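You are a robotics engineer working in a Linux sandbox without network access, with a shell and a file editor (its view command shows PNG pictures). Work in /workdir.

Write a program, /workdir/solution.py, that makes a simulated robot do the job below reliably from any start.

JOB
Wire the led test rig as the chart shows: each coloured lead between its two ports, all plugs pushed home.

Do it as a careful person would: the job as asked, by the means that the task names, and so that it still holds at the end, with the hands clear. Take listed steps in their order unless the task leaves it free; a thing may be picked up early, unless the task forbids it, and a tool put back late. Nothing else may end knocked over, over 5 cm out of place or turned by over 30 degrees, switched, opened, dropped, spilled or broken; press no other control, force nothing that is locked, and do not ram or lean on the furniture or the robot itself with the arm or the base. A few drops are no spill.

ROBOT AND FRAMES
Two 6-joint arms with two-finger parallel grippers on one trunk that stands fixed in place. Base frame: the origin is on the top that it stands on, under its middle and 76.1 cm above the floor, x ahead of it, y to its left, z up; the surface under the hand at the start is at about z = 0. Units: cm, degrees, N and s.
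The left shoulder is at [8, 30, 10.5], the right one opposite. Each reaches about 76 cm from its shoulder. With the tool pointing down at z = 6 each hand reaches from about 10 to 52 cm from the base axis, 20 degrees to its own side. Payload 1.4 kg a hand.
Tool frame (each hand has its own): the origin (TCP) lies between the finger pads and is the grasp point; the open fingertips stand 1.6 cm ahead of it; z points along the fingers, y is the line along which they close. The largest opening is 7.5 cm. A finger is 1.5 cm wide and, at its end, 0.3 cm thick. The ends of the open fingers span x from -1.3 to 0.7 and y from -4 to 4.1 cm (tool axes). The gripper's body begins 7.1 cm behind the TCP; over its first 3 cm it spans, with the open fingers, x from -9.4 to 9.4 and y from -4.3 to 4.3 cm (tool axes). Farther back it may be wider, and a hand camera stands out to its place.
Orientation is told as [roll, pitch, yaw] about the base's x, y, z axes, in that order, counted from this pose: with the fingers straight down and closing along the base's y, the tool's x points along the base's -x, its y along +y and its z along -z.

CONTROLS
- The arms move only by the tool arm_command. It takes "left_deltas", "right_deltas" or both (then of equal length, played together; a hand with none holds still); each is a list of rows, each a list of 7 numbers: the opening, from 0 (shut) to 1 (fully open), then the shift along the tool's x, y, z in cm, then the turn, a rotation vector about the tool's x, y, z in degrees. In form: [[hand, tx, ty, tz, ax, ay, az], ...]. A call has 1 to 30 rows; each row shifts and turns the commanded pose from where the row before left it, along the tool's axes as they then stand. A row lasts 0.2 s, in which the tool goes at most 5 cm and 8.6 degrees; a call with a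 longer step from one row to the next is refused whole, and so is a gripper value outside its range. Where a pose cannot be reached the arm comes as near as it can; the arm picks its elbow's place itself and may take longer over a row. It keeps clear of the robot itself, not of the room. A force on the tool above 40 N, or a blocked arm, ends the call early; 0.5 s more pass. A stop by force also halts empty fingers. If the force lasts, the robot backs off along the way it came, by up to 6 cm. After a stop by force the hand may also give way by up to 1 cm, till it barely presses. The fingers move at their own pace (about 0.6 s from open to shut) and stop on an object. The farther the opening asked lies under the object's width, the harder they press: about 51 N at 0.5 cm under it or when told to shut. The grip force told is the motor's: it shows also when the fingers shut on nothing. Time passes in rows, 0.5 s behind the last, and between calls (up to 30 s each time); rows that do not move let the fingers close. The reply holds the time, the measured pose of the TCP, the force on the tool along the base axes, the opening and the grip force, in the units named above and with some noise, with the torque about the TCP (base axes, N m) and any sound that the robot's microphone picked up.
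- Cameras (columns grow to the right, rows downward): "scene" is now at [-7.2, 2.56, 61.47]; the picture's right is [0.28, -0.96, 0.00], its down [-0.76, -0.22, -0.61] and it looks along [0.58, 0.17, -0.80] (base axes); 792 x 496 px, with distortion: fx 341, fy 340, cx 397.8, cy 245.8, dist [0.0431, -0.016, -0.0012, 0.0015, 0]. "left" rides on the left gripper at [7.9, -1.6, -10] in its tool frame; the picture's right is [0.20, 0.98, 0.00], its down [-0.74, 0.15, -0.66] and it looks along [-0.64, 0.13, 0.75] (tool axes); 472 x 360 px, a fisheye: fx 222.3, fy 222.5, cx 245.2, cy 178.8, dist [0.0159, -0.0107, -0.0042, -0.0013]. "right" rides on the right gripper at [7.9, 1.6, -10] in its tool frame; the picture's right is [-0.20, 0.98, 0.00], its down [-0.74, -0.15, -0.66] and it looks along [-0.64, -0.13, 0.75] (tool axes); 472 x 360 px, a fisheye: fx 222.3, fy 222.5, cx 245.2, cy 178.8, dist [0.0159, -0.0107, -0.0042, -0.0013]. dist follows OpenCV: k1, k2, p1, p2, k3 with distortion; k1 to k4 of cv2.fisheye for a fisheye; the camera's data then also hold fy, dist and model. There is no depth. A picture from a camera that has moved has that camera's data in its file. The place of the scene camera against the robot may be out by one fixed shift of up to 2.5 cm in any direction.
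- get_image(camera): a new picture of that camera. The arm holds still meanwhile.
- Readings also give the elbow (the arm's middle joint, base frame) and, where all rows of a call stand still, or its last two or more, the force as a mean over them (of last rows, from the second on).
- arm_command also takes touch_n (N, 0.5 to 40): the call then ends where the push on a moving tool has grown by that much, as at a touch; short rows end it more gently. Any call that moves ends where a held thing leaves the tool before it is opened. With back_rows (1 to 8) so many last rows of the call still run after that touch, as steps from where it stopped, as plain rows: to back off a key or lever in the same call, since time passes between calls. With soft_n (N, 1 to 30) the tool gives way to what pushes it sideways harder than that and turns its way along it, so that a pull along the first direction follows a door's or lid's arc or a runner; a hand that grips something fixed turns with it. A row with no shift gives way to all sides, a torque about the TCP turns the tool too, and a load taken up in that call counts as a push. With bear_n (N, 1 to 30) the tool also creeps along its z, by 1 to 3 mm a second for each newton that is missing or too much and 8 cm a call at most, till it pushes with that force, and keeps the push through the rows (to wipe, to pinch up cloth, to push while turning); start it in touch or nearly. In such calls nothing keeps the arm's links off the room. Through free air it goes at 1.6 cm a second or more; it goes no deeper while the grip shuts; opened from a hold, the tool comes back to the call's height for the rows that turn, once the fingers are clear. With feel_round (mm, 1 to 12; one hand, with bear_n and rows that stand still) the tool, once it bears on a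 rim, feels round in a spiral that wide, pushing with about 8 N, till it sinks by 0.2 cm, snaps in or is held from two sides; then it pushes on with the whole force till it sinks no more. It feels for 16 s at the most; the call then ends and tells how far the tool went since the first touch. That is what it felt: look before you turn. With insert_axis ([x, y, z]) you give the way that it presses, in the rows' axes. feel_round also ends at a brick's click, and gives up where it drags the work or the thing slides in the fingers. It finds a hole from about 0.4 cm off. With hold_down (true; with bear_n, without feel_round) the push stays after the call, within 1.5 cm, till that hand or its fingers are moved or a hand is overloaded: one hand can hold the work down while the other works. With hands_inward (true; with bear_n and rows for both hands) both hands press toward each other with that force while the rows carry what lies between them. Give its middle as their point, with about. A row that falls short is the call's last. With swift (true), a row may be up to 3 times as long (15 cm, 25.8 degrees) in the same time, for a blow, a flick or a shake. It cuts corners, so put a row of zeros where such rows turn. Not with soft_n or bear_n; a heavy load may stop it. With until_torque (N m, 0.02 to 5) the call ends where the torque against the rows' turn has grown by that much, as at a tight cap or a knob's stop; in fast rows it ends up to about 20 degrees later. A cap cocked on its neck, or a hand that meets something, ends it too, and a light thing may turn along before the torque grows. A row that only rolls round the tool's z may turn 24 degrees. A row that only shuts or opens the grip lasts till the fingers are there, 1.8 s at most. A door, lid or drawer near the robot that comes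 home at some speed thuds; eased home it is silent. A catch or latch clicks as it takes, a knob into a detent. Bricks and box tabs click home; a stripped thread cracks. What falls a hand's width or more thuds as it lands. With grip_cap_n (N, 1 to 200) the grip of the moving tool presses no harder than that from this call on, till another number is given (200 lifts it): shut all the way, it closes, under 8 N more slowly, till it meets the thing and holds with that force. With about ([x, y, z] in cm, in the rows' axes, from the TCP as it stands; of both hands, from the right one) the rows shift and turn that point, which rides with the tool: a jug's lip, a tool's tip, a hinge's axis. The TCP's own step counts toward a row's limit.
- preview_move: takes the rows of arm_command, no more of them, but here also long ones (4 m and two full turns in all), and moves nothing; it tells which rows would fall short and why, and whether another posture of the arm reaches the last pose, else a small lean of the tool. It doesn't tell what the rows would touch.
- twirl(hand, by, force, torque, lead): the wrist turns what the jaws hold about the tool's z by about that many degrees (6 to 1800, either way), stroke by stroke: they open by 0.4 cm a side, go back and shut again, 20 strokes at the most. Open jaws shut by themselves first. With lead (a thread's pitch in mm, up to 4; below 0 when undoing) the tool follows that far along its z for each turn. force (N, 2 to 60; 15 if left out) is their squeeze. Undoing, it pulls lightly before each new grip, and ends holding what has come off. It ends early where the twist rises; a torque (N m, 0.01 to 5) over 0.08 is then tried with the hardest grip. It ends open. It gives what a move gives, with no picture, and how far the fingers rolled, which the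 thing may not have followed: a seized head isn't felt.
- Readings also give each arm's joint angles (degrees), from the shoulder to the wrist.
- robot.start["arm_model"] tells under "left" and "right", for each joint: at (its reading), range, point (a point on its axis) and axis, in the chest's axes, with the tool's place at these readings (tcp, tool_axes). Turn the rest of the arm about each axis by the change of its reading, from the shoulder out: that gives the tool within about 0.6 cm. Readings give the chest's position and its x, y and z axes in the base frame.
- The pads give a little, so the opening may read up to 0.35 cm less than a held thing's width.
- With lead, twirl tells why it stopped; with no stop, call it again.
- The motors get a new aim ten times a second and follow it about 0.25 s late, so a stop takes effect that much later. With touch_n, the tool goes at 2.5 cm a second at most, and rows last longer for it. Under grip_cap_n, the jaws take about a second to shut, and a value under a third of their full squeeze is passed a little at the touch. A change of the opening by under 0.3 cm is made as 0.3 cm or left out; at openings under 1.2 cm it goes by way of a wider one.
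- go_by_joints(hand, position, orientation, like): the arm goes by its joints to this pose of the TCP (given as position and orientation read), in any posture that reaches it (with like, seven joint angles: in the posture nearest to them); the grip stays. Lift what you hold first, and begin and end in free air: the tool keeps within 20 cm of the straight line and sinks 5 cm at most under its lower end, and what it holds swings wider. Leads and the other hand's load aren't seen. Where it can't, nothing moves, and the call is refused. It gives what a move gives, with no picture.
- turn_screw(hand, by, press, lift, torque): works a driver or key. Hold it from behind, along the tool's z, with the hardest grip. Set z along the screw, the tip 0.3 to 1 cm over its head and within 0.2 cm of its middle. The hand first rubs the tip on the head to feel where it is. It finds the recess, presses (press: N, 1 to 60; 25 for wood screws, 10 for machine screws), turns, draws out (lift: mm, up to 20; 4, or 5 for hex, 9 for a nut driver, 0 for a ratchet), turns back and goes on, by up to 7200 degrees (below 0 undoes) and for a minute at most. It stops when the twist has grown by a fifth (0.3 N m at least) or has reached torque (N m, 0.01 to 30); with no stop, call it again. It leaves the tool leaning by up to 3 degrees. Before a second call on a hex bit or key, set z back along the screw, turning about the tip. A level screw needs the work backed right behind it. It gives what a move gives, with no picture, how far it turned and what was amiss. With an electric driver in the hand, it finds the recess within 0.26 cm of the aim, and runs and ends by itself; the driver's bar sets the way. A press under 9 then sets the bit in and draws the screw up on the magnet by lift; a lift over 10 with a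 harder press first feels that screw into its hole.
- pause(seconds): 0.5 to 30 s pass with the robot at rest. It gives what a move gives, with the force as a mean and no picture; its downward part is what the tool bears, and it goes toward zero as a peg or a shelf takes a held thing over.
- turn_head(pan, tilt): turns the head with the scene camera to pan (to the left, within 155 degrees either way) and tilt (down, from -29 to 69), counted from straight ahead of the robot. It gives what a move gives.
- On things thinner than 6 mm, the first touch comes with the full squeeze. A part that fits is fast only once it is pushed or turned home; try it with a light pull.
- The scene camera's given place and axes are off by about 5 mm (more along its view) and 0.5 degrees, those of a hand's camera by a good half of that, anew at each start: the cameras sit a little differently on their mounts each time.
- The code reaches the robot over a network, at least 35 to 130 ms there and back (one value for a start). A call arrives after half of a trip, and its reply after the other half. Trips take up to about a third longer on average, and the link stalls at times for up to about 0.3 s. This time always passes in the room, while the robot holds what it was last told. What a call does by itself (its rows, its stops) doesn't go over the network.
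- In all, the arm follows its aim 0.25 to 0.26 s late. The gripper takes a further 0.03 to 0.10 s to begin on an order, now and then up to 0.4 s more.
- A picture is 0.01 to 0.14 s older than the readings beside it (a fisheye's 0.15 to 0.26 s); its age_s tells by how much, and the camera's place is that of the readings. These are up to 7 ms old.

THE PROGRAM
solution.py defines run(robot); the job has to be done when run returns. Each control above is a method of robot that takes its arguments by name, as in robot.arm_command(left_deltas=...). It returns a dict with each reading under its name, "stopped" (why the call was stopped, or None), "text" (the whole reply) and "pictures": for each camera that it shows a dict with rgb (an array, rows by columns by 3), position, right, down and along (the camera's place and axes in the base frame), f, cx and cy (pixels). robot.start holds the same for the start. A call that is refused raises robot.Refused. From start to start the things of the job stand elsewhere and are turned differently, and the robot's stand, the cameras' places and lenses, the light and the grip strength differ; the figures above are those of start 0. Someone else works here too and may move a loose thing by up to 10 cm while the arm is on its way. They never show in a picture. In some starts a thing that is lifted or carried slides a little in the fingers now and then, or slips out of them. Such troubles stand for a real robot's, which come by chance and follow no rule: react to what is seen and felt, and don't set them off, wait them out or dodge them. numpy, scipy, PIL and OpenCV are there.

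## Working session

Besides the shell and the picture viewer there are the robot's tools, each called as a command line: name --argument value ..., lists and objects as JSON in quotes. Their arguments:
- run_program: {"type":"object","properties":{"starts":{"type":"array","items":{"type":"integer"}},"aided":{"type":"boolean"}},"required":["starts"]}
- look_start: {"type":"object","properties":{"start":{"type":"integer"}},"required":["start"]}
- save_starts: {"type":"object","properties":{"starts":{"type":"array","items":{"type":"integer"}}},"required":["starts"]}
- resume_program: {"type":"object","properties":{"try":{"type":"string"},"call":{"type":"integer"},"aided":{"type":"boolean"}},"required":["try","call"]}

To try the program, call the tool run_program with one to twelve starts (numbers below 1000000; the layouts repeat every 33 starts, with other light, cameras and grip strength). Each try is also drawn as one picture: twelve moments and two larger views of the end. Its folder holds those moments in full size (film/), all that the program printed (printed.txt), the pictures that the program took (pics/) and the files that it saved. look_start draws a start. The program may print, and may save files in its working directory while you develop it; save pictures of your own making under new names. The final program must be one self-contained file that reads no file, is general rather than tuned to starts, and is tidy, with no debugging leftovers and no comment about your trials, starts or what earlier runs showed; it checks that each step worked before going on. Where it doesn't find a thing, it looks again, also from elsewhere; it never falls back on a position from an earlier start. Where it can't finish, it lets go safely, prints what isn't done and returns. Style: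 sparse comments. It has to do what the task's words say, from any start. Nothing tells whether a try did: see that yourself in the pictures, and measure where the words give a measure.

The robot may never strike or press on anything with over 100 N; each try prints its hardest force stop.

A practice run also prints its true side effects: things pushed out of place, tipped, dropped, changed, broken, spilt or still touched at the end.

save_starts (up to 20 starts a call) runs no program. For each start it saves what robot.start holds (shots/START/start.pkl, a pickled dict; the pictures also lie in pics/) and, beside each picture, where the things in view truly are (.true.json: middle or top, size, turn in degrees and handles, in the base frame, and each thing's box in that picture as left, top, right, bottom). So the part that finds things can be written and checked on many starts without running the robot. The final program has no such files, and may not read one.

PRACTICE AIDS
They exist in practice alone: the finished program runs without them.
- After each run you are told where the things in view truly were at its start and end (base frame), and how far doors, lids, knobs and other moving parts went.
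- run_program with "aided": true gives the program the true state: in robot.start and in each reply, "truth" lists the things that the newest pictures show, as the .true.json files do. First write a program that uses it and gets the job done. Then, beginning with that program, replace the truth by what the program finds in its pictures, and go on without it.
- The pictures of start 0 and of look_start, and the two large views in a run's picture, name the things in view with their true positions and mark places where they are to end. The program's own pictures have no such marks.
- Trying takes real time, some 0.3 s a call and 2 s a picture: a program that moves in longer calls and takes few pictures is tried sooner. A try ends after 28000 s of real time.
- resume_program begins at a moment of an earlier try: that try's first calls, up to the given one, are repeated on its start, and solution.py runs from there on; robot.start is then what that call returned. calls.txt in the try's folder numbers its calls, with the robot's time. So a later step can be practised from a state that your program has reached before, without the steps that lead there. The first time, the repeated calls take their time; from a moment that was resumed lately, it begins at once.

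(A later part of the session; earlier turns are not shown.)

```bash
cd /workdir && ls && wc -l src/*.py && cat build.sh
```

```text
__pycache__
a6.py
build.sh
cam.py
dbg.py
e1.py
e2.py
e3.py
e4.py
e5.py
e6.py
e7.py
e8.py
e9.py
kin.py
off.py
pics
pv.py
runs
shots
solution.py
src
start0
t1.py
t10.py
t11.py
t12.py
t13.py
t2.py
t3.py
t4.py
t5.py
t6.py
t7.py
t8.py
t9.py
v
xlib.py
  118 src/00_head.py
  160 src/10_arm.py
   26 src/20_rig.py
  100 src/30_face.py
   97 src/40_plug.py
   24 src/45_fingers.py
   73 src/50_hand.py
  146 src/60_job.py
  744 total
#!/bin/sh
cd /workdir; if [ -n "$1" ]; then cat src/*.py dbg.py "$@" > solution.py; else cat src/*.py > solution.py; fi; python3 -m py_compile solution.py
```

```bash
cd /workdir && cat src/00_head.py src/10_arm.py src/20_rig.py
```

```text
"""Wires the LED test rig: every lead between the two ports that the chart gives for its colour.

Lengths are in cm and angles in degrees. The rig frame has its origin on the table, under the middle
of the row of ports; x points into the boxes, y to the left and z up.
"""
import copy
import itertools

import cv2
import numpy as np
from scipy.optimize import least_squares
from scipy.spatial.transform import Rotation

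PORT_Y = 32.1 - np.cumsum([0, 4.2, 6.8, 4.2, 6.6, 4.2, 4.2, 4.2, 6.4, 4.2, 4.2, 4.2, 6.6, 4.2])
PORT_Z = 4.0
PORTS = np.c_[0 * PORT_Y, PORT_Y, 0 * PORT_Y + PORT_Z]
PORT_RED = np.array([1, 0, 1, 0, 1, 0, 1, 0, 1, 1, 0, 0, 1, 0], bool)
RING = 0.8
BOX_SIDES = np.array([(34.7, 25.3), (23.7, 14.3), (12.7, -4.7), (-6.3, -23.7), (-25.3, -34.7)])
BOX_HEIGHT = 10.0
HUES = {"black": None, "red": 0, "orange": 26, "yellow": 51, "green": 143, "blue": 223, "purple": 262}
BODY, FRONT, BACK, TIP = 0.64, 1.55, -1.25, 3.0
TILT = 40
DOWN = np.diag([-1.0, 1.0, -1.0])


def frame(position, rotation=np.eye(3)):
    T = np.eye(4)
    T[:3, :3], T[:3, 3] = rotation, position
    return T


def turn(vector):
    return Rotation.from_rotvec(vector, degrees=True).as_matrix()


def turn_of(rotation):
    return Rotation.from_matrix(rotation).as_rotvec(degrees=True)


def tool_frame(position, tilt, heading=0.0):
    """The fingers point down, tilted forward by tilt, with the camera behind them."""
    return frame(position, turn([0, 0, heading]) @ turn([0, -tilt, 0]) @ DOWN)


def inv(T):
    return np.linalg.inv(T)


def apply(T, points):
    return np.asarray(points, float) @ T[:3, :3].T + T[:3, 3]


def nudged(T, step):
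    """T shifted by step[:3] and turned about its own origin by step[3:], in the outer axes."""
    return frame(T[:3, 3] + step[:3], turn(step[3:]) @ T[:3, :3])


def gap(A, B):
    """The step that takes frame A to frame B."""
    return np.r_[B[:3, 3] - A[:3, 3], turn_of(B[:3, :3] @ A[:3, :3].T)]


def unit(v):
    return v / np.linalg.norm(v, axis=-1, keepdims=True)


def upright(columns):
    u, _, vt = np.linalg.svd(np.array(columns, float).T)
    return u @ vt


def blur(image, sigma):
    return cv2.GaussianBlur(image, (0, 0), sigma)


class Camera:
    """A picture with its lens and its pose T."""

    def __init__(self, picture):
        self.rgb = np.asarray(picture["rgb"], np.float32)
        self.T = frame(picture["position"], upright([picture[k] for k in ("right", "down", "along")]))
        self.f = np.array([picture["f"], picture["fy"]])
        self.c = np.array([picture["cx"], picture["cy"]])
        self.k = np.array(picture["dist"], float)
        self.fisheye = picture["model"] == "fisheye"

    def at(self, T):
        other = copy.copy(self)
        other.T = T
        return other

    def pixels(self, points):
        q, k = (np.asarray(points, float) - self.T[:3, 3]) @ self.T[:3, :3], self.k
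        if self.fisheye:
            r = np.hypot(q[..., 0], q[..., 1]) + 1e-9
            a = np.minimum(np.arctan2(r, q[..., 2]), 1.4)
            s = a * a
            flat = q[..., :2] * (a * (1 + s * (k[0] + s * (k[1] + s * (k[2] + s * k[3])))) / r)[..., None]
        else:
            x, y = q[..., 0] / q[..., 2], q[..., 1] / q[..., 2]
            s = np.minimum(x * x + y * y, 3.0)
            g = 1 + s * (k[0] + s * (k[1] + s * k[4]))
            flat = np.stack([x * g + 2 * k[2] * x * y + k[3] * (s + 2 * x * x),
                             y * g + k[2] * (s + 2 * y * y) + 2 * k[3] * x * y], -1)
        return flat * self.f + self.c

    def read(self, pixels, image=None):
        """The picture, or another image of its size, at these pixels."""
        p = np.asarray(pixels, np.float32)
        grid = p if p.ndim == 3 else p.reshape(1, -1, 2)
        out = cv2.remap(self.rgb if image is None else image, grid[..., 0], grid[..., 1], cv2.INTER_LINEAR)
        return out.reshape(p.shape[:-1] + out.shape[2:])

    def sample(self, points, image=None):
        return self.read(self.pixels(points), image)


class Arm:
    """One arm, steered in joint space so that each joint's friction can be made up for."""

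    JOINTS = [0, 1, 3, 4, 5, 6]
    FRICTION = np.array([0.35, 0.9, 0.85, 1.0, 0.7, 0.6])
    STIFFNESS = np.array([80, 80, 80, 10, 10, 10])
    JITTER = 0.15

    def __init__(self, robot, side):
        self.robot, self.side = robot, side
        self.sign = 1 if side == "left" else -1
        model, chest = robot.start["arm_model"][side], np.array(robot.start["chest position"])
        self.zero, self.limits, points, axes = (np.array(model[k])[self.JOINTS] for k in ("at", "range", "point", "axis"))
        self.points, self.axes = points + chest, unit(axes)
        self.home = frame(model["tcp"] + chest, upright(model["tool_axes"]))
        self.lag = np.array([-self.FRICTION, self.FRICTION])
        self.take(robot.start)
        self.aim = self.q.copy()
        self.mount = inv(self.pose) @ Camera(robot.start["pictures"][side]).T
        self.opening = 0.0 if self.squeeze > 5 else min(self.width, 7.5)
        self.stopped = None

    def take(self, reply):
        rotation = Rotation.from_euler("xyz", reply[self.side + "_orientation"], degrees=True).as_matrix()
        self.q = self.solve(frame(reply[self.side + "_position"], rotation @ DOWN),
                            np.array(reply[self.side + "_joint angles"])[self.JOINTS])
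        self.width, self.squeeze = reply[self.side + "_grip_width"], reply[self.side + "_grasp_force"]
        self.force = np.array(reply[self.side + "_ft_force"])

    def forward(self, q):
        """The tool's frame and its Jacobian, in cm and degrees per degree."""
        R, t, axes, points = np.eye(3), np.zeros(3), [], []
        for axis, point, r in zip(self.axes, self.points, turn(self.axes * (q - self.zero)[:, None])):
            axes.append(R @ axis)
            points.append(R @ point + t)
            t, R = t + R @ (point - r @ point), R @ r
        T = frame(t, R) @ self.home
        return T, np.vstack([np.radians(np.cross(axes, T[:3, 3] - points)).T, np.transpose(axes)])

    def solve(self, T, seed):
        q = np.array(seed, float)
        for _ in range(40):
            now, J = self.forward(q)
            error = gap(now, T)
            if np.abs(error).max() < 1e-3:
                break
            step = np.linalg.solve(J.T @ J + 1e-5 * np.eye(6), J.T @ error)
            q += step * min(1, 20 / np.abs(step).max())
        return q

    def margin(self, T):
        """How many degrees the joints have left at this pose; below zero it is out of reach."""
        q = self.solve(T, self.zero)
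        if np.abs(gap(self.forward(q)[0], T)).max() > 0.05:
            return -90.0
        return min((q - self.limits[:, 0]).min(), (self.limits[:, 1] - q).min())

    @property
    def pose(self):
        return self.forward(self.q)[0]

    def rows(self, aims):
        rows, last = [], self.forward(self.aim)[0]
        for aim in aims:
            aim = np.clip(aim, self.limits[:, 0] + 0.5, self.limits[:, 1] - 0.5)
            step = gap(last, self.forward(aim)[0])
            parts = int(max(np.linalg.norm(step[:3]) / 4.6, np.linalg.norm(step[3:]) / 8.0)) + 1
            for q in np.linspace(self.aim, aim, parts + 1)[1:]:
                T = self.forward(q)[0]
                step = inv(last) @ T
                rows.append([float(v) for v in (self.opening / 7.5, *step[:3, 3], *turn_of(step[:3, :3]))])
                last = T
            self.aim = aim
        return rows

    def play(self, aims):
        rows = self.rows(aims)
        self.stopped = None
        for first in range(0, len(rows), 30):
            reply = self.robot.arm_command(**{self.side + "_deltas": rows[first:first + 30]})
            self.take(reply)
            if reply["stopped"] or "out of reach" in reply["text"]:
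                self.stopped = reply["stopped"] or "out of reach"
                self.aim = self.q.copy()
                break

    def lead(self, direction):
        """How far the aim has to lie from each joint for it to move in this direction, or to rest."""
        return self.lag.mean(0) + np.clip(direction, -1, 1) * (self.lag[1] - self.lag[0]) / 2

    def learn(self, direction):
        for j in np.flatnonzero(np.abs(direction) >= 1):
            way = int(direction[j] > 0)
            seen = np.clip(self.aim[j] - self.q[j], *np.sort(np.sign(direction[j]) * (self.FRICTION[j] + np.array([-0.7, 0.9]))))
            self.lag[way, j] += 0.5 * (seen - self.lag[way, j])

    def strain(self, point, force):
        """How far the aim has to lie from each joint for this point of the tool to press with this force."""
        T, J = self.forward(self.q)
        torque = np.degrees(J[:3].T @ force) + J[3:].T @ np.cross(T[:3, :3] @ point, force)
        return np.degrees(torque / 100 / self.STIFFNESS)

    def line(self, poses, pace):
        """Joint angles along straight lines through the poses, pace cm a row."""
        path, last = [self.q], self.pose
        for T in poses:
            step = gap(last, T)
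            n = int(max(np.linalg.norm(step[:3]) / pace, np.linalg.norm(step[3:]) / 6.0)) + 1
            for i in range(1, n + 1):
                path.append(self.solve(nudged(last, step * i / n), path[-1]))
            last = T

    def move(self, *poses, pace=3.5, rest=1, strain=0):
        path = self.line(poses, pace)
        way, aims = np.zeros(6), []
        for step, q in zip(np.diff(path, axis=0), path[1:]):
            way = np.clip(way + step / 0.15, -1, 1)
            aims.append(q + self.lead(way) + strain)
        self.play(aims + aims[-1:] * rest)

    def trim(self, target, point, scale):
        """One small correction toward the target, by those joints that gain more than they jitter.

        point is what matters, in the tool's frame; scale holds the errors that count alike."""
        now, J = self.forward(self.q)
        lever = now[:3, :3] @ point
        J = np.vstack([J[:3] + np.radians(np.cross(J[3:].T, lever)).T, J[3:]]) / scale[:, None]
        error = gap(now @ frame(point), target @ frame(point)) / scale
        best = (error @ error, np.zeros(6))
        for used in itertools.product([0, 1], repeat=6):
            A = J * used
            step = np.linalg.solve(A.T @ A + 0.05 * np.eye(6), A.T @ error)
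            cost = np.sum((error - A @ step) ** 2) + 0.05 * step @ step + 0.5 * self.JITTER ** 2 * np.sum(A * A)
            if cost < best[0] or not best[1].any():
                best = (cost, step)
        way = np.sign(best[1].round(3))
        self.play([self.q + best[1] + self.lead(way)] * 2)
        self.learn(way)

    def miss(self, target, point, scale):
        return np.abs(gap(self.pose @ frame(point), target @ frame(point)) / scale).max()

    def settle(self, target, point, scale, tries=4):
        for _ in range(tries):
            if self.miss(target, point, scale) < 1:
                break
            self.trim(target, point, scale)

    def sync(self):
        """Makes the robot's commanded pose known."""
        T = self.forward(self.aim)[0]
        rpy = Rotation.from_matrix(T[:3, :3] @ DOWN).as_euler("xyz", degrees=True)
        self.take(self.robot.go_by_joints(hand=self.side, position=T[:3, 3].tolist(), orientation=rpy.tolist()))

    def grip(self, opening):
        self.opening = opening
        self.play([self.aim] * 2)


def ring_maps(image):
    """How much each place of a picture with 0.2 cm cells looks like a black ring, and like a red one."""
    light = np.log(image + 8)
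    spots = blur(light, 2) - blur(light, 5)
    dark, red = np.clip(-spots[..., 1], -0.3, 0.3), np.clip(spots[..., 0] - spots[..., 1], -0.25, 0.25)
    return dark - np.abs(red), dark + 2 * red


def find_rig(camera):
    """The rig's frame from the scene picture, by the pattern of its ports, and how clear that was."""
    cell = 0.2
    x, y = np.meshgrid(np.arange(30, 60, cell), np.arange(-55, 55, cell), indexing="ij")
    maps = ring_maps(camera.sample(np.dstack([x, y, 0 * x + PORT_Z])))
    best = (-np.inf, None)
    for yaw in np.arange(-12, 12.1, 0.5):
        score = 0
        for offset, is_red in zip(np.outer(PORT_Y, turn([0, 0, yaw])[:2, 1]) / cell, PORT_RED):
            shift = np.float32([[1, 0, offset[1]], [0, 1, offset[0]]])
            score = score + cv2.warpAffine(maps[int(is_red)], shift, x.shape[::-1],
                                           flags=cv2.WARP_INVERSE_MAP | cv2.INTER_LINEAR)
        i = np.unravel_index(score.argmax(), score.shape)
        if score[i] > best[0]:
            best = (score[i], frame([x[i], y[i], 0], turn([0, 0, yaw])))
    return best[1], best[0]
```

```bash
cd /workdir && cat src/30_face.py src/40_plug.py src/45_fingers.py
```

```text
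def slide(eye, points):
    """How points of the face shift in y and z, per cm and degree that the camera is nudged."""
    ray = points - eye
    v = np.stack([np.broadcast_to(e, ray.shape) for e in np.eye(3)] + [np.radians(np.cross(e, ray)) for e in np.eye(3)], -1)
    return v[..., 1:, :] - (ray[..., 1:] / ray[..., :1])[..., None] * v[..., :1, :]


def search_ports(camera, spread):
    """A rough pose of a hand camera, from the row of red and black rings alone."""
    cell, rng = 0.2, np.random.default_rng(0)
    y, z = np.meshgrid(np.arange(-45, 45, cell), np.arange(-6, 14, cell))
    for scale in (1, 0.3):
        maps = ring_maps(camera.sample(np.dstack([0 * y, y, z])))
        seen = np.flatnonzero(np.abs(PORT_Y - camera.T[1, 3]) < -1.1 * camera.T[0, 3])
        shift = slide(camera.T[:3, 3], PORTS)
        steps = rng.normal(size=(150000, 6)) * scale
        for jitter in (0.2, 0.1, 0.05, 0.02):
            score = -0.02 * np.sum(steps ** 2, 1)
            for i in seen:
                u, v = np.rint((PORTS[i, 1:] - steps * spread @ shift[i].T - [y[0, 0], z[0, 0]]) / cell).astype(int).T
                score += maps[int(PORT_RED[i])][v.clip(0, y.shape[0] - 1), u.clip(0, y.shape[1] - 1)]
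            best = steps[np.argsort(-score)[:200]]
            steps = np.vstack([best, np.repeat(best, 100, 0) + rng.normal(size=(20000, 6)) * jitter * scale])
        camera = camera.at(nudged(camera.T, best[0] * spread))
    return camera


def match(patch, window):
    """The patch's offset from the window's middle in rows and columns, and the share of the contrast that it explains."""
    fit = spread = 0
    for want, have in zip(cv2.split(patch), cv2.split(window - window.mean((0, 1)))):
        want, flat = want - want.mean(), np.ones_like(want)
        fit = fit + cv2.matchTemplate(have, want, cv2.TM_CCORR) ** 2 / (np.sum(want * want) + 1)
        spread = spread + cv2.matchTemplate(have * have, flat, cv2.TM_CCORR) - cv2.matchTemplate(have, flat, cv2.TM_CCORR) ** 2 / flat.size
    share = fit / (spread + 4 * patch.size)
    peak = np.unravel_index(share.argmax(), share.shape)
    offset = np.zeros(2)
    for axis, (line, i) in enumerate(zip((share[:, peak[1]], share[peak[0]]), peak)):
        if 0 < i < len(line) - 1:
            offset[axis] = i - len(line) // 2 + (line[i - 1] - line[i + 1]) / (2 * (line[i - 1] - 2 * line[i] + line[i + 1]) - 1e-9)
        elif len(line) > 1:
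            return offset, 0.0
    return offset, share[peak]


class Face:
    """The front of the boxes as a flat picture, against which a hand camera finds its own pose.

    A mark is a patch of it: y, z, half its width and height, and whether it tells y and z."""

    CELL = 0.1
    Y, Z = np.arange(39, -39, -CELL), np.arange(12.5, -3.5, -CELL)

    def __init__(self):
        y, z = np.meshgrid(self.Y, self.Z)
        self.points = np.dstack([0 * y, y, z])
        ring = RING - np.hypot(np.abs(y[..., None] - PORT_Y).min(-1), z - PORT_Z)
        box = np.max([np.minimum(left - y, y - right) for left, right in BOX_SIDES], 0)
        shape = sum(np.clip(d / self.CELL + 0.5, 0, 1) for d in (ring, box))
        self.picture = blur(np.float32(np.dstack([100 * shape] * 3)), 0.8)
        self.rings = [(y, PORT_Z, 1.1, 1.1, 1, 1) for y in PORT_Y]
        self.marks = [(y, z, 0.4, 0.8, 1, 0) for y in BOX_SIDES.ravel() for z in (1.4, 3.1, 4.8, 6.5, 8.2)]

    def learn(self, cameras):
        """Takes each stretch of the face, with its lettering, from the picture that sees it most squarely."""
        shares = np.array([np.exp(-np.abs(self.Y - c.T[1, 3]) / 0.7) for c in cameras])
        self.picture = blur(np.float32(sum(c.sample(self.points) * s[:, None] for c, s in zip(cameras, shares / shares.sum(0)))), 0.7)
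        self.marks = [(y, PORT_Z + 2.1, 1.6, 1.0, 1, 1) for y in PORT_Y] + [(y, 0.1, 1.2, 0.4, 0, 1) for y in PORT_Y]
        self.marks += [(y + d, PORT_Z + 4.5, 1.2, 0.8, 1, 1) for y in BOX_SIDES.mean(1) for d in (-2, 0, 2)]

    def offsets(self, camera, reach, hidden):
        """Each mark that is seen: its place, how far off it shows in y and z, and how sure that is."""
        seen, eye, found = blur(camera.sample(self.points), 0.7), camera.T[:3, 3], []
        for y, z, wide, high, tells_y, tells_z in [m for i, m in enumerate(self.rings) if i not in hidden] + self.marks:
            ray = np.array([0, y, z]) - eye
            blurred = np.linalg.norm(ray) / unit(ray)[0] / camera.f[0]
            if unit(ray)[0] > 0.45:
                u, v, w, h, a, b = np.rint(np.array([self.Y[0] - y, self.Z[0] - z, wide, high, reach * tells_y, reach * tells_z]) / self.CELL).astype(int)
                offset, share = match(self.picture[v - h:v + h + 1, u - w:u + w + 1], seen[v - h - b:v + h + b + 1, u - w - a:u + w + a + 1])
                if share > 0.6:
                    doubt = (blurred * (0.15 + 1.0 * (1 - share)) + 0.005) * (1 if tells_y and tells_z else 3)
                    found.append([0, y, z, *(-offset[::-1] * self.CELL), tells_y / doubt, tells_z / doubt])
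        return np.split(np.reshape(found, (-1, 7)), [3, 5], 1)

    def align(self, camera, prior, spread, hidden=(), reaches=(1.5, 0.5, 0.3)):
        """The camera where its picture fits the face, the covariance of its pose, and how many marks agree."""
        for reach in reaches:
            points, offsets, sureness = self.offsets(camera, reach, hidden)
            A, step = slide(camera.T[:3, 3], points), np.zeros(6)
            for slack in reach * 0.6 ** np.arange(12):
                misses = offsets + A @ step
                weights = sureness ** 2 / (1 + (slack * sureness) ** 2)
                weights /= (1 + np.sum(weights * misses ** 2, 1, keepdims=True) / 9) ** 2
                H = np.einsum("nia,ni,nib->ab", A, weights, A) + np.diag(spread ** -2.0)
                step = np.linalg.solve(H, gap(camera.T, prior) / spread ** 2 - np.einsum("nia,ni->a", A, weights * offsets))
            camera = camera.at(nudged(camera.T, step))
        self.debug = points, misses, sureness
        return camera, np.linalg.inv(H), int(np.sum((np.abs(misses * sureness).max(1) < 3) & (sureness.min(1) > 0)))


def likeness(camera, colour):
    """For each pixel, how much it looks like a lead of this colour, with the bare table as white."""
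    x, y = np.meshgrid(np.arange(-25, -1, 0.5), np.arange(-36, 36, 0.5))
    table = camera.sample(np.dstack([x, y, 0 * x])).reshape(-1, 3)
    table = table[table.min(1) > 0.7 * np.percentile(table.min(1), 99)]
    hue, saturation, value = cv2.split(cv2.cvtColor(blur(camera.rgb, 0.6) / np.median(table, 0), cv2.COLOR_RGB2HSV))
    if HUES[colour] is None:
        return np.clip(np.log(0.8 / (value + 0.02)) / 1.5, 0, 1.3)
    off = (hue - HUES[colour] + 180) % 360 - 180
    return np.clip(saturation * value / (value + 0.05) / 0.6, 0, 1.2) * np.exp(-(off / 15) ** 4)


def plug_axis(plugs):
    """A plug is told as x, y, z of its body's middle, its heading and its rise."""
    heading, rise = np.radians(plugs[..., 3]), np.radians(plugs[..., 4])
    return np.stack([np.cos(heading) * np.cos(rise), np.sin(heading) * np.cos(rise), np.sin(rise)], -1)


def outline(eye, plugs):
    """Points round the outline of each plug's body as seen from behind, and the outward directions there."""
    centre, axis = plugs[:, None, :3], plug_axis(plugs)[:, None]
    toward = eye - centre
    toward = toward - np.sum(toward * axis, -1, keepdims=True) * axis
    distance = np.linalg.norm(toward, axis=-1, keepdims=True)
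    edge = np.arccos(np.minimum(BODY / distance, 0.95))
    front, rear, side = np.linspace(-0.75, 0.75, 6), np.array([-0.8, -0.6, -0.4, 0.4, 0.6, 0.8]), np.repeat([-1, 1], 5)
    angle = np.concatenate([edge * side[:, None], edge * front[:, None], np.pi + (np.pi - edge) * rear[:, None]], 1)
    along = np.r_[np.tile(np.linspace(BACK + 0.2, FRONT - 0.2, 5), 2), FRONT + 0 * front, BACK + 0 * rear][:, None]
    radial = np.cos(angle) * toward / distance + np.sin(angle) * np.cross(axis, toward / distance)
    points = centre + along * axis + BODY * radial
    tangent = np.where((np.arange(len(along)) < len(side))[:, None], axis, np.cross(axis, radial))
    outward = unit(np.cross(tangent, points - eye))
    return points, outward * np.sign(np.sum(outward * (points - centre), -1, keepdims=True))


def contrast(camera, like, plugs, reach=1.2):
    """How clearly the likeness falls off across each point of the outlines."""
    points, outward = outline(camera.T[:3, 3], plugs)
    step = outward * np.linalg.norm(points - camera.T[:3, 3], axis=-1, keepdims=True) * reach / camera.f[0]
    return camera.sample(points - step, like) - camera.sample(points + step, like)


def climb(score, starts, spread, rounds=7):
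    """The best place near the starts, by ever finer random steps."""
    rng = np.random.default_rng(0)
    best = np.atleast_2d(starts)
    for n in range(rounds):
        tried = np.vstack([best, best[rng.integers(len(best), size=500)] + rng.normal(size=(500, len(spread))) * spread * 0.62 ** n])
        scores = score(tried, n)
        best = tried[np.argsort(-scores)[:12]]
    return best.mean(0), scores.max()


def fit_plug(camera, like, guess, doubt):
    """The plug near the guess whose outline fits the picture best, and how well it fits."""
    def score(plugs, n):
        return contrast(camera, like, plugs, max(3.0 * 0.7 ** n, 1.0)).mean(1) - 0.01 * np.sum(((plugs - guess) / doubt) ** 2, 1)
    return climb(score, guess, doubt)


def along_plug(plugs, distances):
    return plugs[:, None, :3] + np.array(distances)[:, None] * plug_axis(plugs)[:, None]


def find_plugs(camera, like):
    """The plugs that lie on the table, the clearest first, each with how clear it is."""
    def score(plugs, n):
        def mean(distances):
            return np.minimum(camera.sample(along_plug(plugs, distances), like), 0.8).mean(1)
        edges = np.minimum(contrast(camera, like, plugs, max(2.0 * 0.8 ** n, 1.2)), 0.5)
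        return (edges.mean(1) + 0.5 * np.min([part.mean(1) for part in np.split(edges, [5, 10, 16], 1)], 0)
                + 0.3 * mean([-0.8, 0, 0.8]) + 0.3 * mean([-1.9, -2.4, -2.9]) - 0.3 * mean([2.0, 2.6, 3.2]))

    x, y = np.meshgrid(np.arange(-42, -0.5, 0.2), np.arange(-60, 55, 0.2))
    solid = cv2.morphologyEx(camera.sample(np.dstack([x, y, 0 * x + BODY]), like), cv2.MORPH_OPEN, np.ones((4, 4)))
    solid = blur(solid - cv2.morphologyEx(solid, cv2.MORPH_OPEN, np.ones((15, 15))), 2)
    peaks = np.argwhere((solid == cv2.dilate(solid, np.ones((7, 7)))) & (solid > 0.25))
    found = []
    for i, j in sorted(peaks, key=lambda p: -solid[tuple(p)])[:30]:
        starts = np.array([[x[i, j], y[i, j], BODY, heading, 0] for heading in range(-180, 180, 15)])
        found.append(climb(score, starts, np.array([0.5, 0.5, 0, 10, 0]), 5))
    plugs = []
    for plug, clear in sorted(found, key=lambda f: -f[1]):
        if clear > 0.6 and all(np.linalg.norm(plug[:2] - other[:2]) > 1.2 for other, _ in plugs):
            plugs.append((plug, clear))
    return plugs


def plug_frame(plug):
    return frame(plug[:3], turn([0, 0, plug[3]]) @ turn([0, -plug[4], 0]))


def plug_of(T):
    x, y, z = T[:3, 0]
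    return np.r_[T[:3, 3], np.degrees([np.arctan2(y, x), np.arcsin(z)])]


OUTER_EDGE = np.array([(0.77, 5.7, -4.27), (0.81, 4.41, -1.21), (0.59, 4.08, 1.73)])
INNER_EDGE = np.array([(-2.55, 3.75, -1.27), (-0.77, 3.75, 1.06), (0.03, 3.75, 1.73)])


def finger_fit(cameras, shifts, reach):
    """How well the edges of the open fingers show, with the cameras shifted so in the tool's frame."""
    total = 0
    for edge, out in ((OUTER_EDGE, 1), (INNER_EDGE, -1)):
        line = np.vstack([np.linspace(a, b, 6) for a, b in zip(edge, edge[1:])])
        for side in (1, -1):
            points, step = line * [1, side, 1] - shifts[:, None], np.array([0, out * side * reach, 0])
            for camera in cameras:
                light = blur(camera.rgb.mean(2), 0.6)
                inner, outer = camera.sample(points - step, light), camera.sample(points + step, light)
                total = total + (outer - inner).mean(1) / light.std()
    return total / len(cameras) / 4


def true_mount(cameras):
    """Where a hand camera sits in the tool's frame, from pictures of its open fingers."""
    shift, clear = climb(lambda shifts, n: finger_fit(cameras, shifts, max(0.3 * 0.7 ** n, 0.06)), np.zeros(3), np.full(3, 0.3), 9)
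    return frame(shift) @ cameras[0].T, clear
```

```bash
cd /workdir && cat src/50_hand.py src/60_job.py e9.py dbg.py off.py
```

```text
class Hand:
    """An arm with its camera. Its poses are true ones in the rig frame: level at the working tilt, x ahead.

    The readings are off by what each joint is off; that is learned from every look at the boxes."""

    LEVEL = inv(tool_frame([0, 0, 0], TILT))
    DOUBT = np.r_[0.7, 0.7, 0.7, 3, 3, 3, 1.5, 1.5, 0.3, 0.4, 0.3, 0.3, 0.3]
    NOISE = np.r_[0.2, 0.12, 0.12, 0.3, 0.5, 0.5]

    def __init__(self, arm, rig, face):
        self.arm, self.rig, self.face = arm, rig, face
        self.mount = inv(self.LEVEL) @ arm.mount
        self.normal, self.sum = np.diag(self.DOUBT ** -2.0), np.zeros(len(self.DOUBT))
        self.last = (arm.q, np.zeros(6))
        self.marks = 0

    def causes(self, q):
        """How joint offsets, the rig's true place and the camera's seat show in the tool's pose."""
        T, J = self.arm.forward(q)
        A = np.c_[J, np.zeros((6, 7))]
        A[:3, 6:9], A[5, 9], A[:3, 10:] = np.eye(3), 1, T[:3, :3]
        A[:3, 9] = np.radians(np.cross([0, 0, 1], T[:3, 3] - self.rig[:3, 3]))
        return A

    def error(self, q):
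        recent = self.last[1] * np.exp(-np.sum((q - self.last[0]) ** 2) / 25 ** 2)
        return self.causes(q) @ np.linalg.solve(self.normal, self.sum) + recent

    @property
    def pose(self):
        return inv(self.rig) @ nudged(self.arm.pose, self.error(self.arm.q)) @ self.LEVEL

    def reading(self, pose):
        """The tool's pose as it will be read when the hand is at this one."""
        T = self.rig @ pose @ inv(self.LEVEL)
        return nudged(T, -self.error(self.arm.solve(T, self.arm.zero)))

    def go(self, *poses, **how):
        self.arm.move(*map(self.reading, poses), **how)

    def snap(self):
        side = self.arm.side
        return Camera(self.arm.robot.get_image(camera=side)["pictures"][side]).at(self.pose @ self.mount)

    def seat(self, cameras):
        """Finds how the camera sits on the hand, from pictures of the open fingers."""
        self.mount = inv(self.LEVEL) @ true_mount([c.at(self.arm.mount) for c in cameras])[0]

    def correct(self, camera, q):
        """Learns from a picture whose true pose is known, taken at these joint angles."""
        A = self.causes(q)
        error = gap(self.arm.forward(q)[0], self.rig @ camera.T @ inv(self.mount) @ inv(self.LEVEL))
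        weighed = A.T / self.NOISE ** 2 * (1 if np.abs(q - self.last[0]).max() > 3 or not self.sum.any() else 0.1)
        self.normal, self.sum = self.normal + weighed @ A, self.sum + weighed @ error
        self.last = (q, error - A @ np.linalg.solve(self.normal, self.sum))

    def look(self, hidden=()):
        """A new picture, placed by the boxes if enough marks on them agree."""
        guess, spread = self.snap(), np.array([0.7, 0.7, 0.7, 1.5, 1.5, 1.5])
        best = (0, guess)
        for y, z in ((0, 0), (1.5, 0), (-1.5, 0), (0, 1.5), (0, -1.5)):
            camera, _, marks = self.face.align(guess.at(frame([0, y, z]) @ guess.T), guess.T, spread, hidden)
            step = np.abs(gap(guess.T @ inv(self.mount), camera.T @ inv(self.mount)))
            if marks > max(best[0], 4) and step[:3].max() < 2.2 and step[3:].max() < 6:
                best = (marks, camera)
            if best[0] >= 8:
                break
        self.marks, camera = best
        if self.marks:
            self.correct(camera, self.arm.q)
        return camera


class Job:
    GRIP = np.array([1.05, 0, -0.85, 0, 0])
    FINE = np.array([0.2, 0.06, 0.06, 2.0, 1.5, 1.5])
    HOME = TIP - FRONT - 0.05

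    def __init__(self, robot):
        self.robot, self.face, self.filled = robot, Face(), set()
        self.arms = [Arm(robot, side) for side in ("left", "right")]

    def park(self, arm):
        arm.move(tool_frame([27, arm.sign * 36, 18], 40))

    def scene(self):
        return Camera(self.robot.get_image(camera="scene")["pictures"]["scene"])

    def survey(self):
        for arm in self.arms:
            arm.move(tool_frame([39, arm.sign * 29.5, 16], 8), tool_frame([34, arm.sign * 31, 18], 20), tool_frame([27, arm.sign * 36, 18], 40))
            arm.sync()
        self.robot.turn_head(pan=0, tilt=50)
        camera = self.scene()
        rig = find_rig(camera)[0]
        camera = camera.at(inv(rig) @ camera.T)
        self.eye = self.face.align(camera, camera.T, np.array([1.5, 1.5, 1.5, 0.4, 0.4, 0.4]))[0].T
        self.hands, cameras = [Hand(arm, rig, self.face) for arm in self.arms], []
        spread = np.array([1.5, 1.2, 1.2, 3.5, 3, 3])
        for hand in self.hands:
            views = []
            for y in (8, 25):
                hand.go(frame([-8, hand.arm.sign * y, 12.5], turn([0, -20, 0])))
                guess = hand.snap()
                camera, _, marks = self.face.align(search_ports(guess, spread), guess.T, spread, reaches=(0.6, 0.4, 0.3))
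                views.append((camera, hand.arm.q))
            hand.seat([camera for camera, _ in views])
            for camera, q in views:
                hand.correct(camera, q)
                cameras.append(camera)
            self.park(hand.arm)
        self.face.learn(cameras)

    def loose(self, colour):
        camera = self.scene().at(self.eye)
        return [plug for plug, _ in find_plugs(camera, likeness(camera, colour))[:2]]

    def over(self, plug, height):
        flat = np.r_[plug[:2], BODY + height, plug[3], 0]
        return plug_frame(flat) @ inv(plug_frame(self.GRIP))

    def held(self, hand, camera, colour, guess, doubt):
        return fit_plug(camera.at(hand.mount), likeness(camera, colour), guess, np.array(doubt))

    def pick(self, hand, colour, plug):
        arm = hand.arm
        arm.opening = 2.6
        hand.go(self.over(plug, 10), self.over(plug, 6))
        for height, doubt in ((2, [0.6, 0.6, 0.1, 6, 1]), (0, [0.3, 0.3, 0.1, 3, 1])):
            camera = hand.look(self.filled)
            plug, clear = fit_plug(camera, likeness(camera, colour), plug, np.array(doubt))
            note("pick", colour, height, plug, clear, hand.marks, cam=camera)
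            if height:
                hand.go(self.over(plug, height))
        arm.settle(hand.reading(self.over(plug, 2)), np.zeros(3), np.array([0.2, 0.12, 0.5, 3, 3, 2]), 2)
        hand.go(self.over(plug, -0.3), pace=1.0)
        camera = hand.look(self.filled)
        plug, clear = fit_plug(camera, likeness(camera, colour), plug, np.array([0.15, 0.15, 0.1, 3, 1]))
        note("down", colour, plug_of(hand.pose), plug_of(inv(hand.pose) @ plug_frame(plug)), clear, arm.force, cam=camera, plug=plug)
        arm.grip(0)
        camera = hand.look(self.filled)
        grip = plug_of(inv(hand.pose) @ plug_frame(plug * [1, 1, 1, 1, 0])) * [1, 0, 1, 0, 1]
        note("shut", colour, grip, arm.width, cam=camera, mount=hand.mount)
        return grip if 0.9 < arm.width < 1.5 else None

    def at_port(self, port, grip, depth, y=0, z=0):
        return frame(PORTS[port] + [depth - TIP, y, z]) @ inv(plug_frame(grip))

    def miss(self, hand, port, grip):
        return apply(hand.pose @ plug_frame(grip), [TIP, 0, 0]) - PORTS[port]

    def insert(self, hand, colour, port, grip):
        arm, tip = hand.arm, apply(hand.LEVEL @ plug_frame(grip), [TIP, 0, 0])
        ahead = hand.rig[:3, 0]

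        def say(tag, **more):
            P = hand.pose @ plug_frame(grip)
            note(tag, colour, port, self.miss(hand, port, grip), plug_of(P)[3:], "true", true_plug(colour, apply(hand.rig, P[:3, 3])), "F", arm.force, hand.marks, **more)

        hand.go(frame([0, 0, 7]) @ hand.pose, self.at_port(port, grip, -2.5, z=4), self.at_port(port, grip, -2.5, z=-0.5), pace=2.5)
        say("near", cam=hand.look(self.filled | {port}), mount=hand.mount, grip=grip)
        for attempt in range(3):
            hand.go(self.at_port(port, grip, -1.0), pace=1.0)
            for _ in range(4):
                say("aim", cam=hand.look(self.filled | {port}), mount=hand.mount, grip=grip)
                miss = self.miss(hand, port, grip)
                if np.abs(miss[1:]).max() < 0.08 and miss[0] > -0.6:
                    break
                arm.settle(hand.reading(self.at_port(port, grip, -0.4)), tip, self.FINE, 2)
            arm.trim(hand.reading(self.at_port(port, grip, 0.55)), tip, self.FINE)
            say("poke")
            if self.miss(hand, port, grip)[0] < 0.4:
                hand.go(self.at_port(port, grip, 0.1), rest=2, strain=arm.strain(tip, 4 * ahead))
                say("lean")
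            if self.miss(hand, port, grip)[0] < 0.4:
                spiral = [self.at_port(port, grip, 0.1, r * np.cos(a), r * np.sin(a))
                          for r, a in zip(np.linspace(0.1, 0.4, 24), np.arange(24) * np.pi / 4)]
                hand.go(*spiral, self.at_port(port, grip, 0.1), strain=arm.strain(tip, 4 * ahead))
                say("spiral")
            if self.miss(hand, port, grip)[0] > 0.4:
                break
        else:
            return False
        for force in (4, 8, 12, 16):
            hand.go(self.at_port(port, grip, self.HOME), rest=2, strain=arm.strain(tip, force * ahead))
            say("push%d" % force)
        say("pushed", cam=hand.look(self.filled | {port}), mount=hand.mount, grip=grip)
        arm.play(list(np.linspace(arm.aim, arm.q, 4)[1:]))
        say("eased")
        return True

    def release(self, hand, colour, port):
        hand.arm.grip(2.4)
        here = hand.pose
        hand.go(frame([-0.7, 0, 2.5]) @ here, frame([-2, 0, 5]) @ here, frame([-7, PORT_Y[port], 14], turn([0, 20, 0])), pace=1.5)
        camera = hand.look(self.filled | {port})
        plug, clear = fit_plug(camera, likeness(camera, colour), np.r_[PORTS[port] - [FRONT + 0.05, 0, 0], 0, 0], np.array([0.4, 0.05, 0.05, 2, 2]))
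        note("left", colour, port, plug - np.r_[PORTS[port], 0, 0], clear, "true", true_plug(colour, apply(hand.rig, plug[:3])), cam=camera, plug=plug)

    def hand_for(self, plug, port):
        def ease(hand):
            return min(hand.arm.margin(hand.reading(T)) for T in (self.over(plug, 0), self.over(plug, 10), self.at_port(port, self.GRIP, 1)))
        return max(self.hands, key=ease)

    def wire(self, colour, first, second):
        for port in (first, second):
            plugs = self.loose(colour)[:1 + (port == first)]
            note("loose", colour, *plugs)
            if not plugs:
                return
            plug = max(plugs, key=lambda p: p[1] * (second - first))
            hand = self.hand_for(plug, port)
            grip = self.pick(hand, colour, plug)
            if grip is not None and self.insert(hand, colour, port, grip):
                self.filled.add(port)
            self.release(hand, colour, port)
            self.park(hand.arm)
def run(robot):
    robot=Spy(robot); SPY[0]=robot
    try:
        job=Job(robot); job.survey()
        for lead in (('red',0,2),('black',5,1),('orange',3,4),('blue',7,10),('yellow',9,6),('green',12,8),('purple',11,13)): job.wire(*lead); robot.save()
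        job.scene(); print(sorted(job.filled))
    finally: robot.save()
import pickle, time
np.set_printoptions(precision=2, suppress=True, linewidth=200)
class Spy:
    def __init__(s, robot): s.r=robot; s.start=robot.start; s.Refused=robot.Refused; s.log=[]; s.n=0; s.last=dict(robot.start); s.tag=''
    def __getattr__(s, name):
        f=getattr(s.r,name)
        def g(**kw):
            r=f(**kw); s.n+=1; s.last.update(r)
            if 'pictures' in r: pass
            s.log.append(dict(n=s.n,name=name,kw=kw,tag=s.tag,r={k:v for k,v in r.items() if k!='text' or r.get('stopped')}))
            return r
        return g
    def save(s): pickle.dump((s.start,s.log),open('log.pkl','wb'))
SPY=[None]
def fmt(v): return np.array2string(np.asarray(v),precision=2,suppress_small=True,max_line_width=300) if isinstance(v,(np.ndarray,np.floating,float)) else str(v)
def note(*a,**k):
    s=SPY[0]; open('notes.txt','a').write(f"{s.n} t{s.last['t']:.0f} "+' '.join(map(fmt,a))+'\n')
    if 'cam' in k: k['cam']=k['cam'].T
    s.log[-1].setdefault('notes',[]).append(a); s.log[-1].setdefault('more',{}).update(k)
def true_plug(colour,near):
    P=[t for t in SPY[0].last.get('truth',[]) if t['name']==colour+' test plug']
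    if not P: return None
    t=min(P,key=lambda t:np.linalg.norm(np.array(t['centre'])-near)); return np.r_[t['centre'],t['yaw']+90,t.get('tilt',0)]
import glob,pickle,types,sys
src=''.join(open(f).read() for f in sorted(glob.glob('/workdir/src/*.py')))
exec(compile(src,'sol','exec'))
np.set_printoptions(precision=2, suppress=True, linewidth=200)
def load(run): return pickle.load(open(f'/workdir/runs/{run}/log.pkl','rb'))
def shots(L,side=None,tag=None): return [(e,Camera(p)) for e in L if e['name']=='get_image' for k,p in e['r']['pictures'].items() if (side in(None,k)) and (tag is None or e['tag'].startswith(tag))]
def save(n,im):
    im=np.clip(im,0,255).astype(np.uint8); cv2.imwrite('/workdir/v/'+n+'.png',np.ascontiguousarray(im[...,::-1]) if im.ndim==3 else im)
def sheet(ims,n):
    ims=list(ims); ims+=[ims[0]*0]*(-len(ims)%n); return np.vstack([np.hstack(ims[i:i+n]) for i in range(0,len(ims),n)])
def crop(rgb,u,v,r=70,s=3): return cv2.resize(cv2.getRectSubPix(np.clip(rgb,0,255).astype(np.uint8),(2*r,2*r),(float(u),float(v))),None,fx=s,fy=s,interpolation=cv2.INTER_CUBIC)
SP=np.array([1.5,1.2,1.2,3,3,3])
def survey(L,its=2):
    rig,_=find_rig(shots(L,'scene')[0][1]); F=Face()
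    pri=[c.at(inv(rig)@c.T) for e,c in shots(L,None,'survey')]
    cams=[F.align(search_ports(c,SP),c.T,SP,reaches=(.6,.4,.3))[0] for c in pri]
    return rig,F,pri,cams
def tplugs(truth): return [(t['name'].split()[0],np.r_[t['centre'],t.get('yaw_deg',t.get('yaw',0))+90,0]) for t in truth if 'plug' in t['name']]
def draw(im,cam,plug,s=1,off=(0,0),col=(255,0,255)):
    P,_=outline(cam.T[:3,3],plug[None])
    for u in cam.pixels(P[0]): cv2.circle(im,tuple(int(v) for v in ((u-off+.5)*s-.5).round()),1,col,-1)
def plugcrop(cam,plug,r=35,s=4,extra=()):
    u=cam.pixels(plug[:3]).round(); im=crop(cam.rgb,u[0]-.5,u[1]-.5,r,s)
    for p in extra: draw(im,cam,p,s,u-r,(0,255,255))
    draw(im,cam,plug,s,u-r); return im[::-1,::-1] if cam.fisheye else im
```

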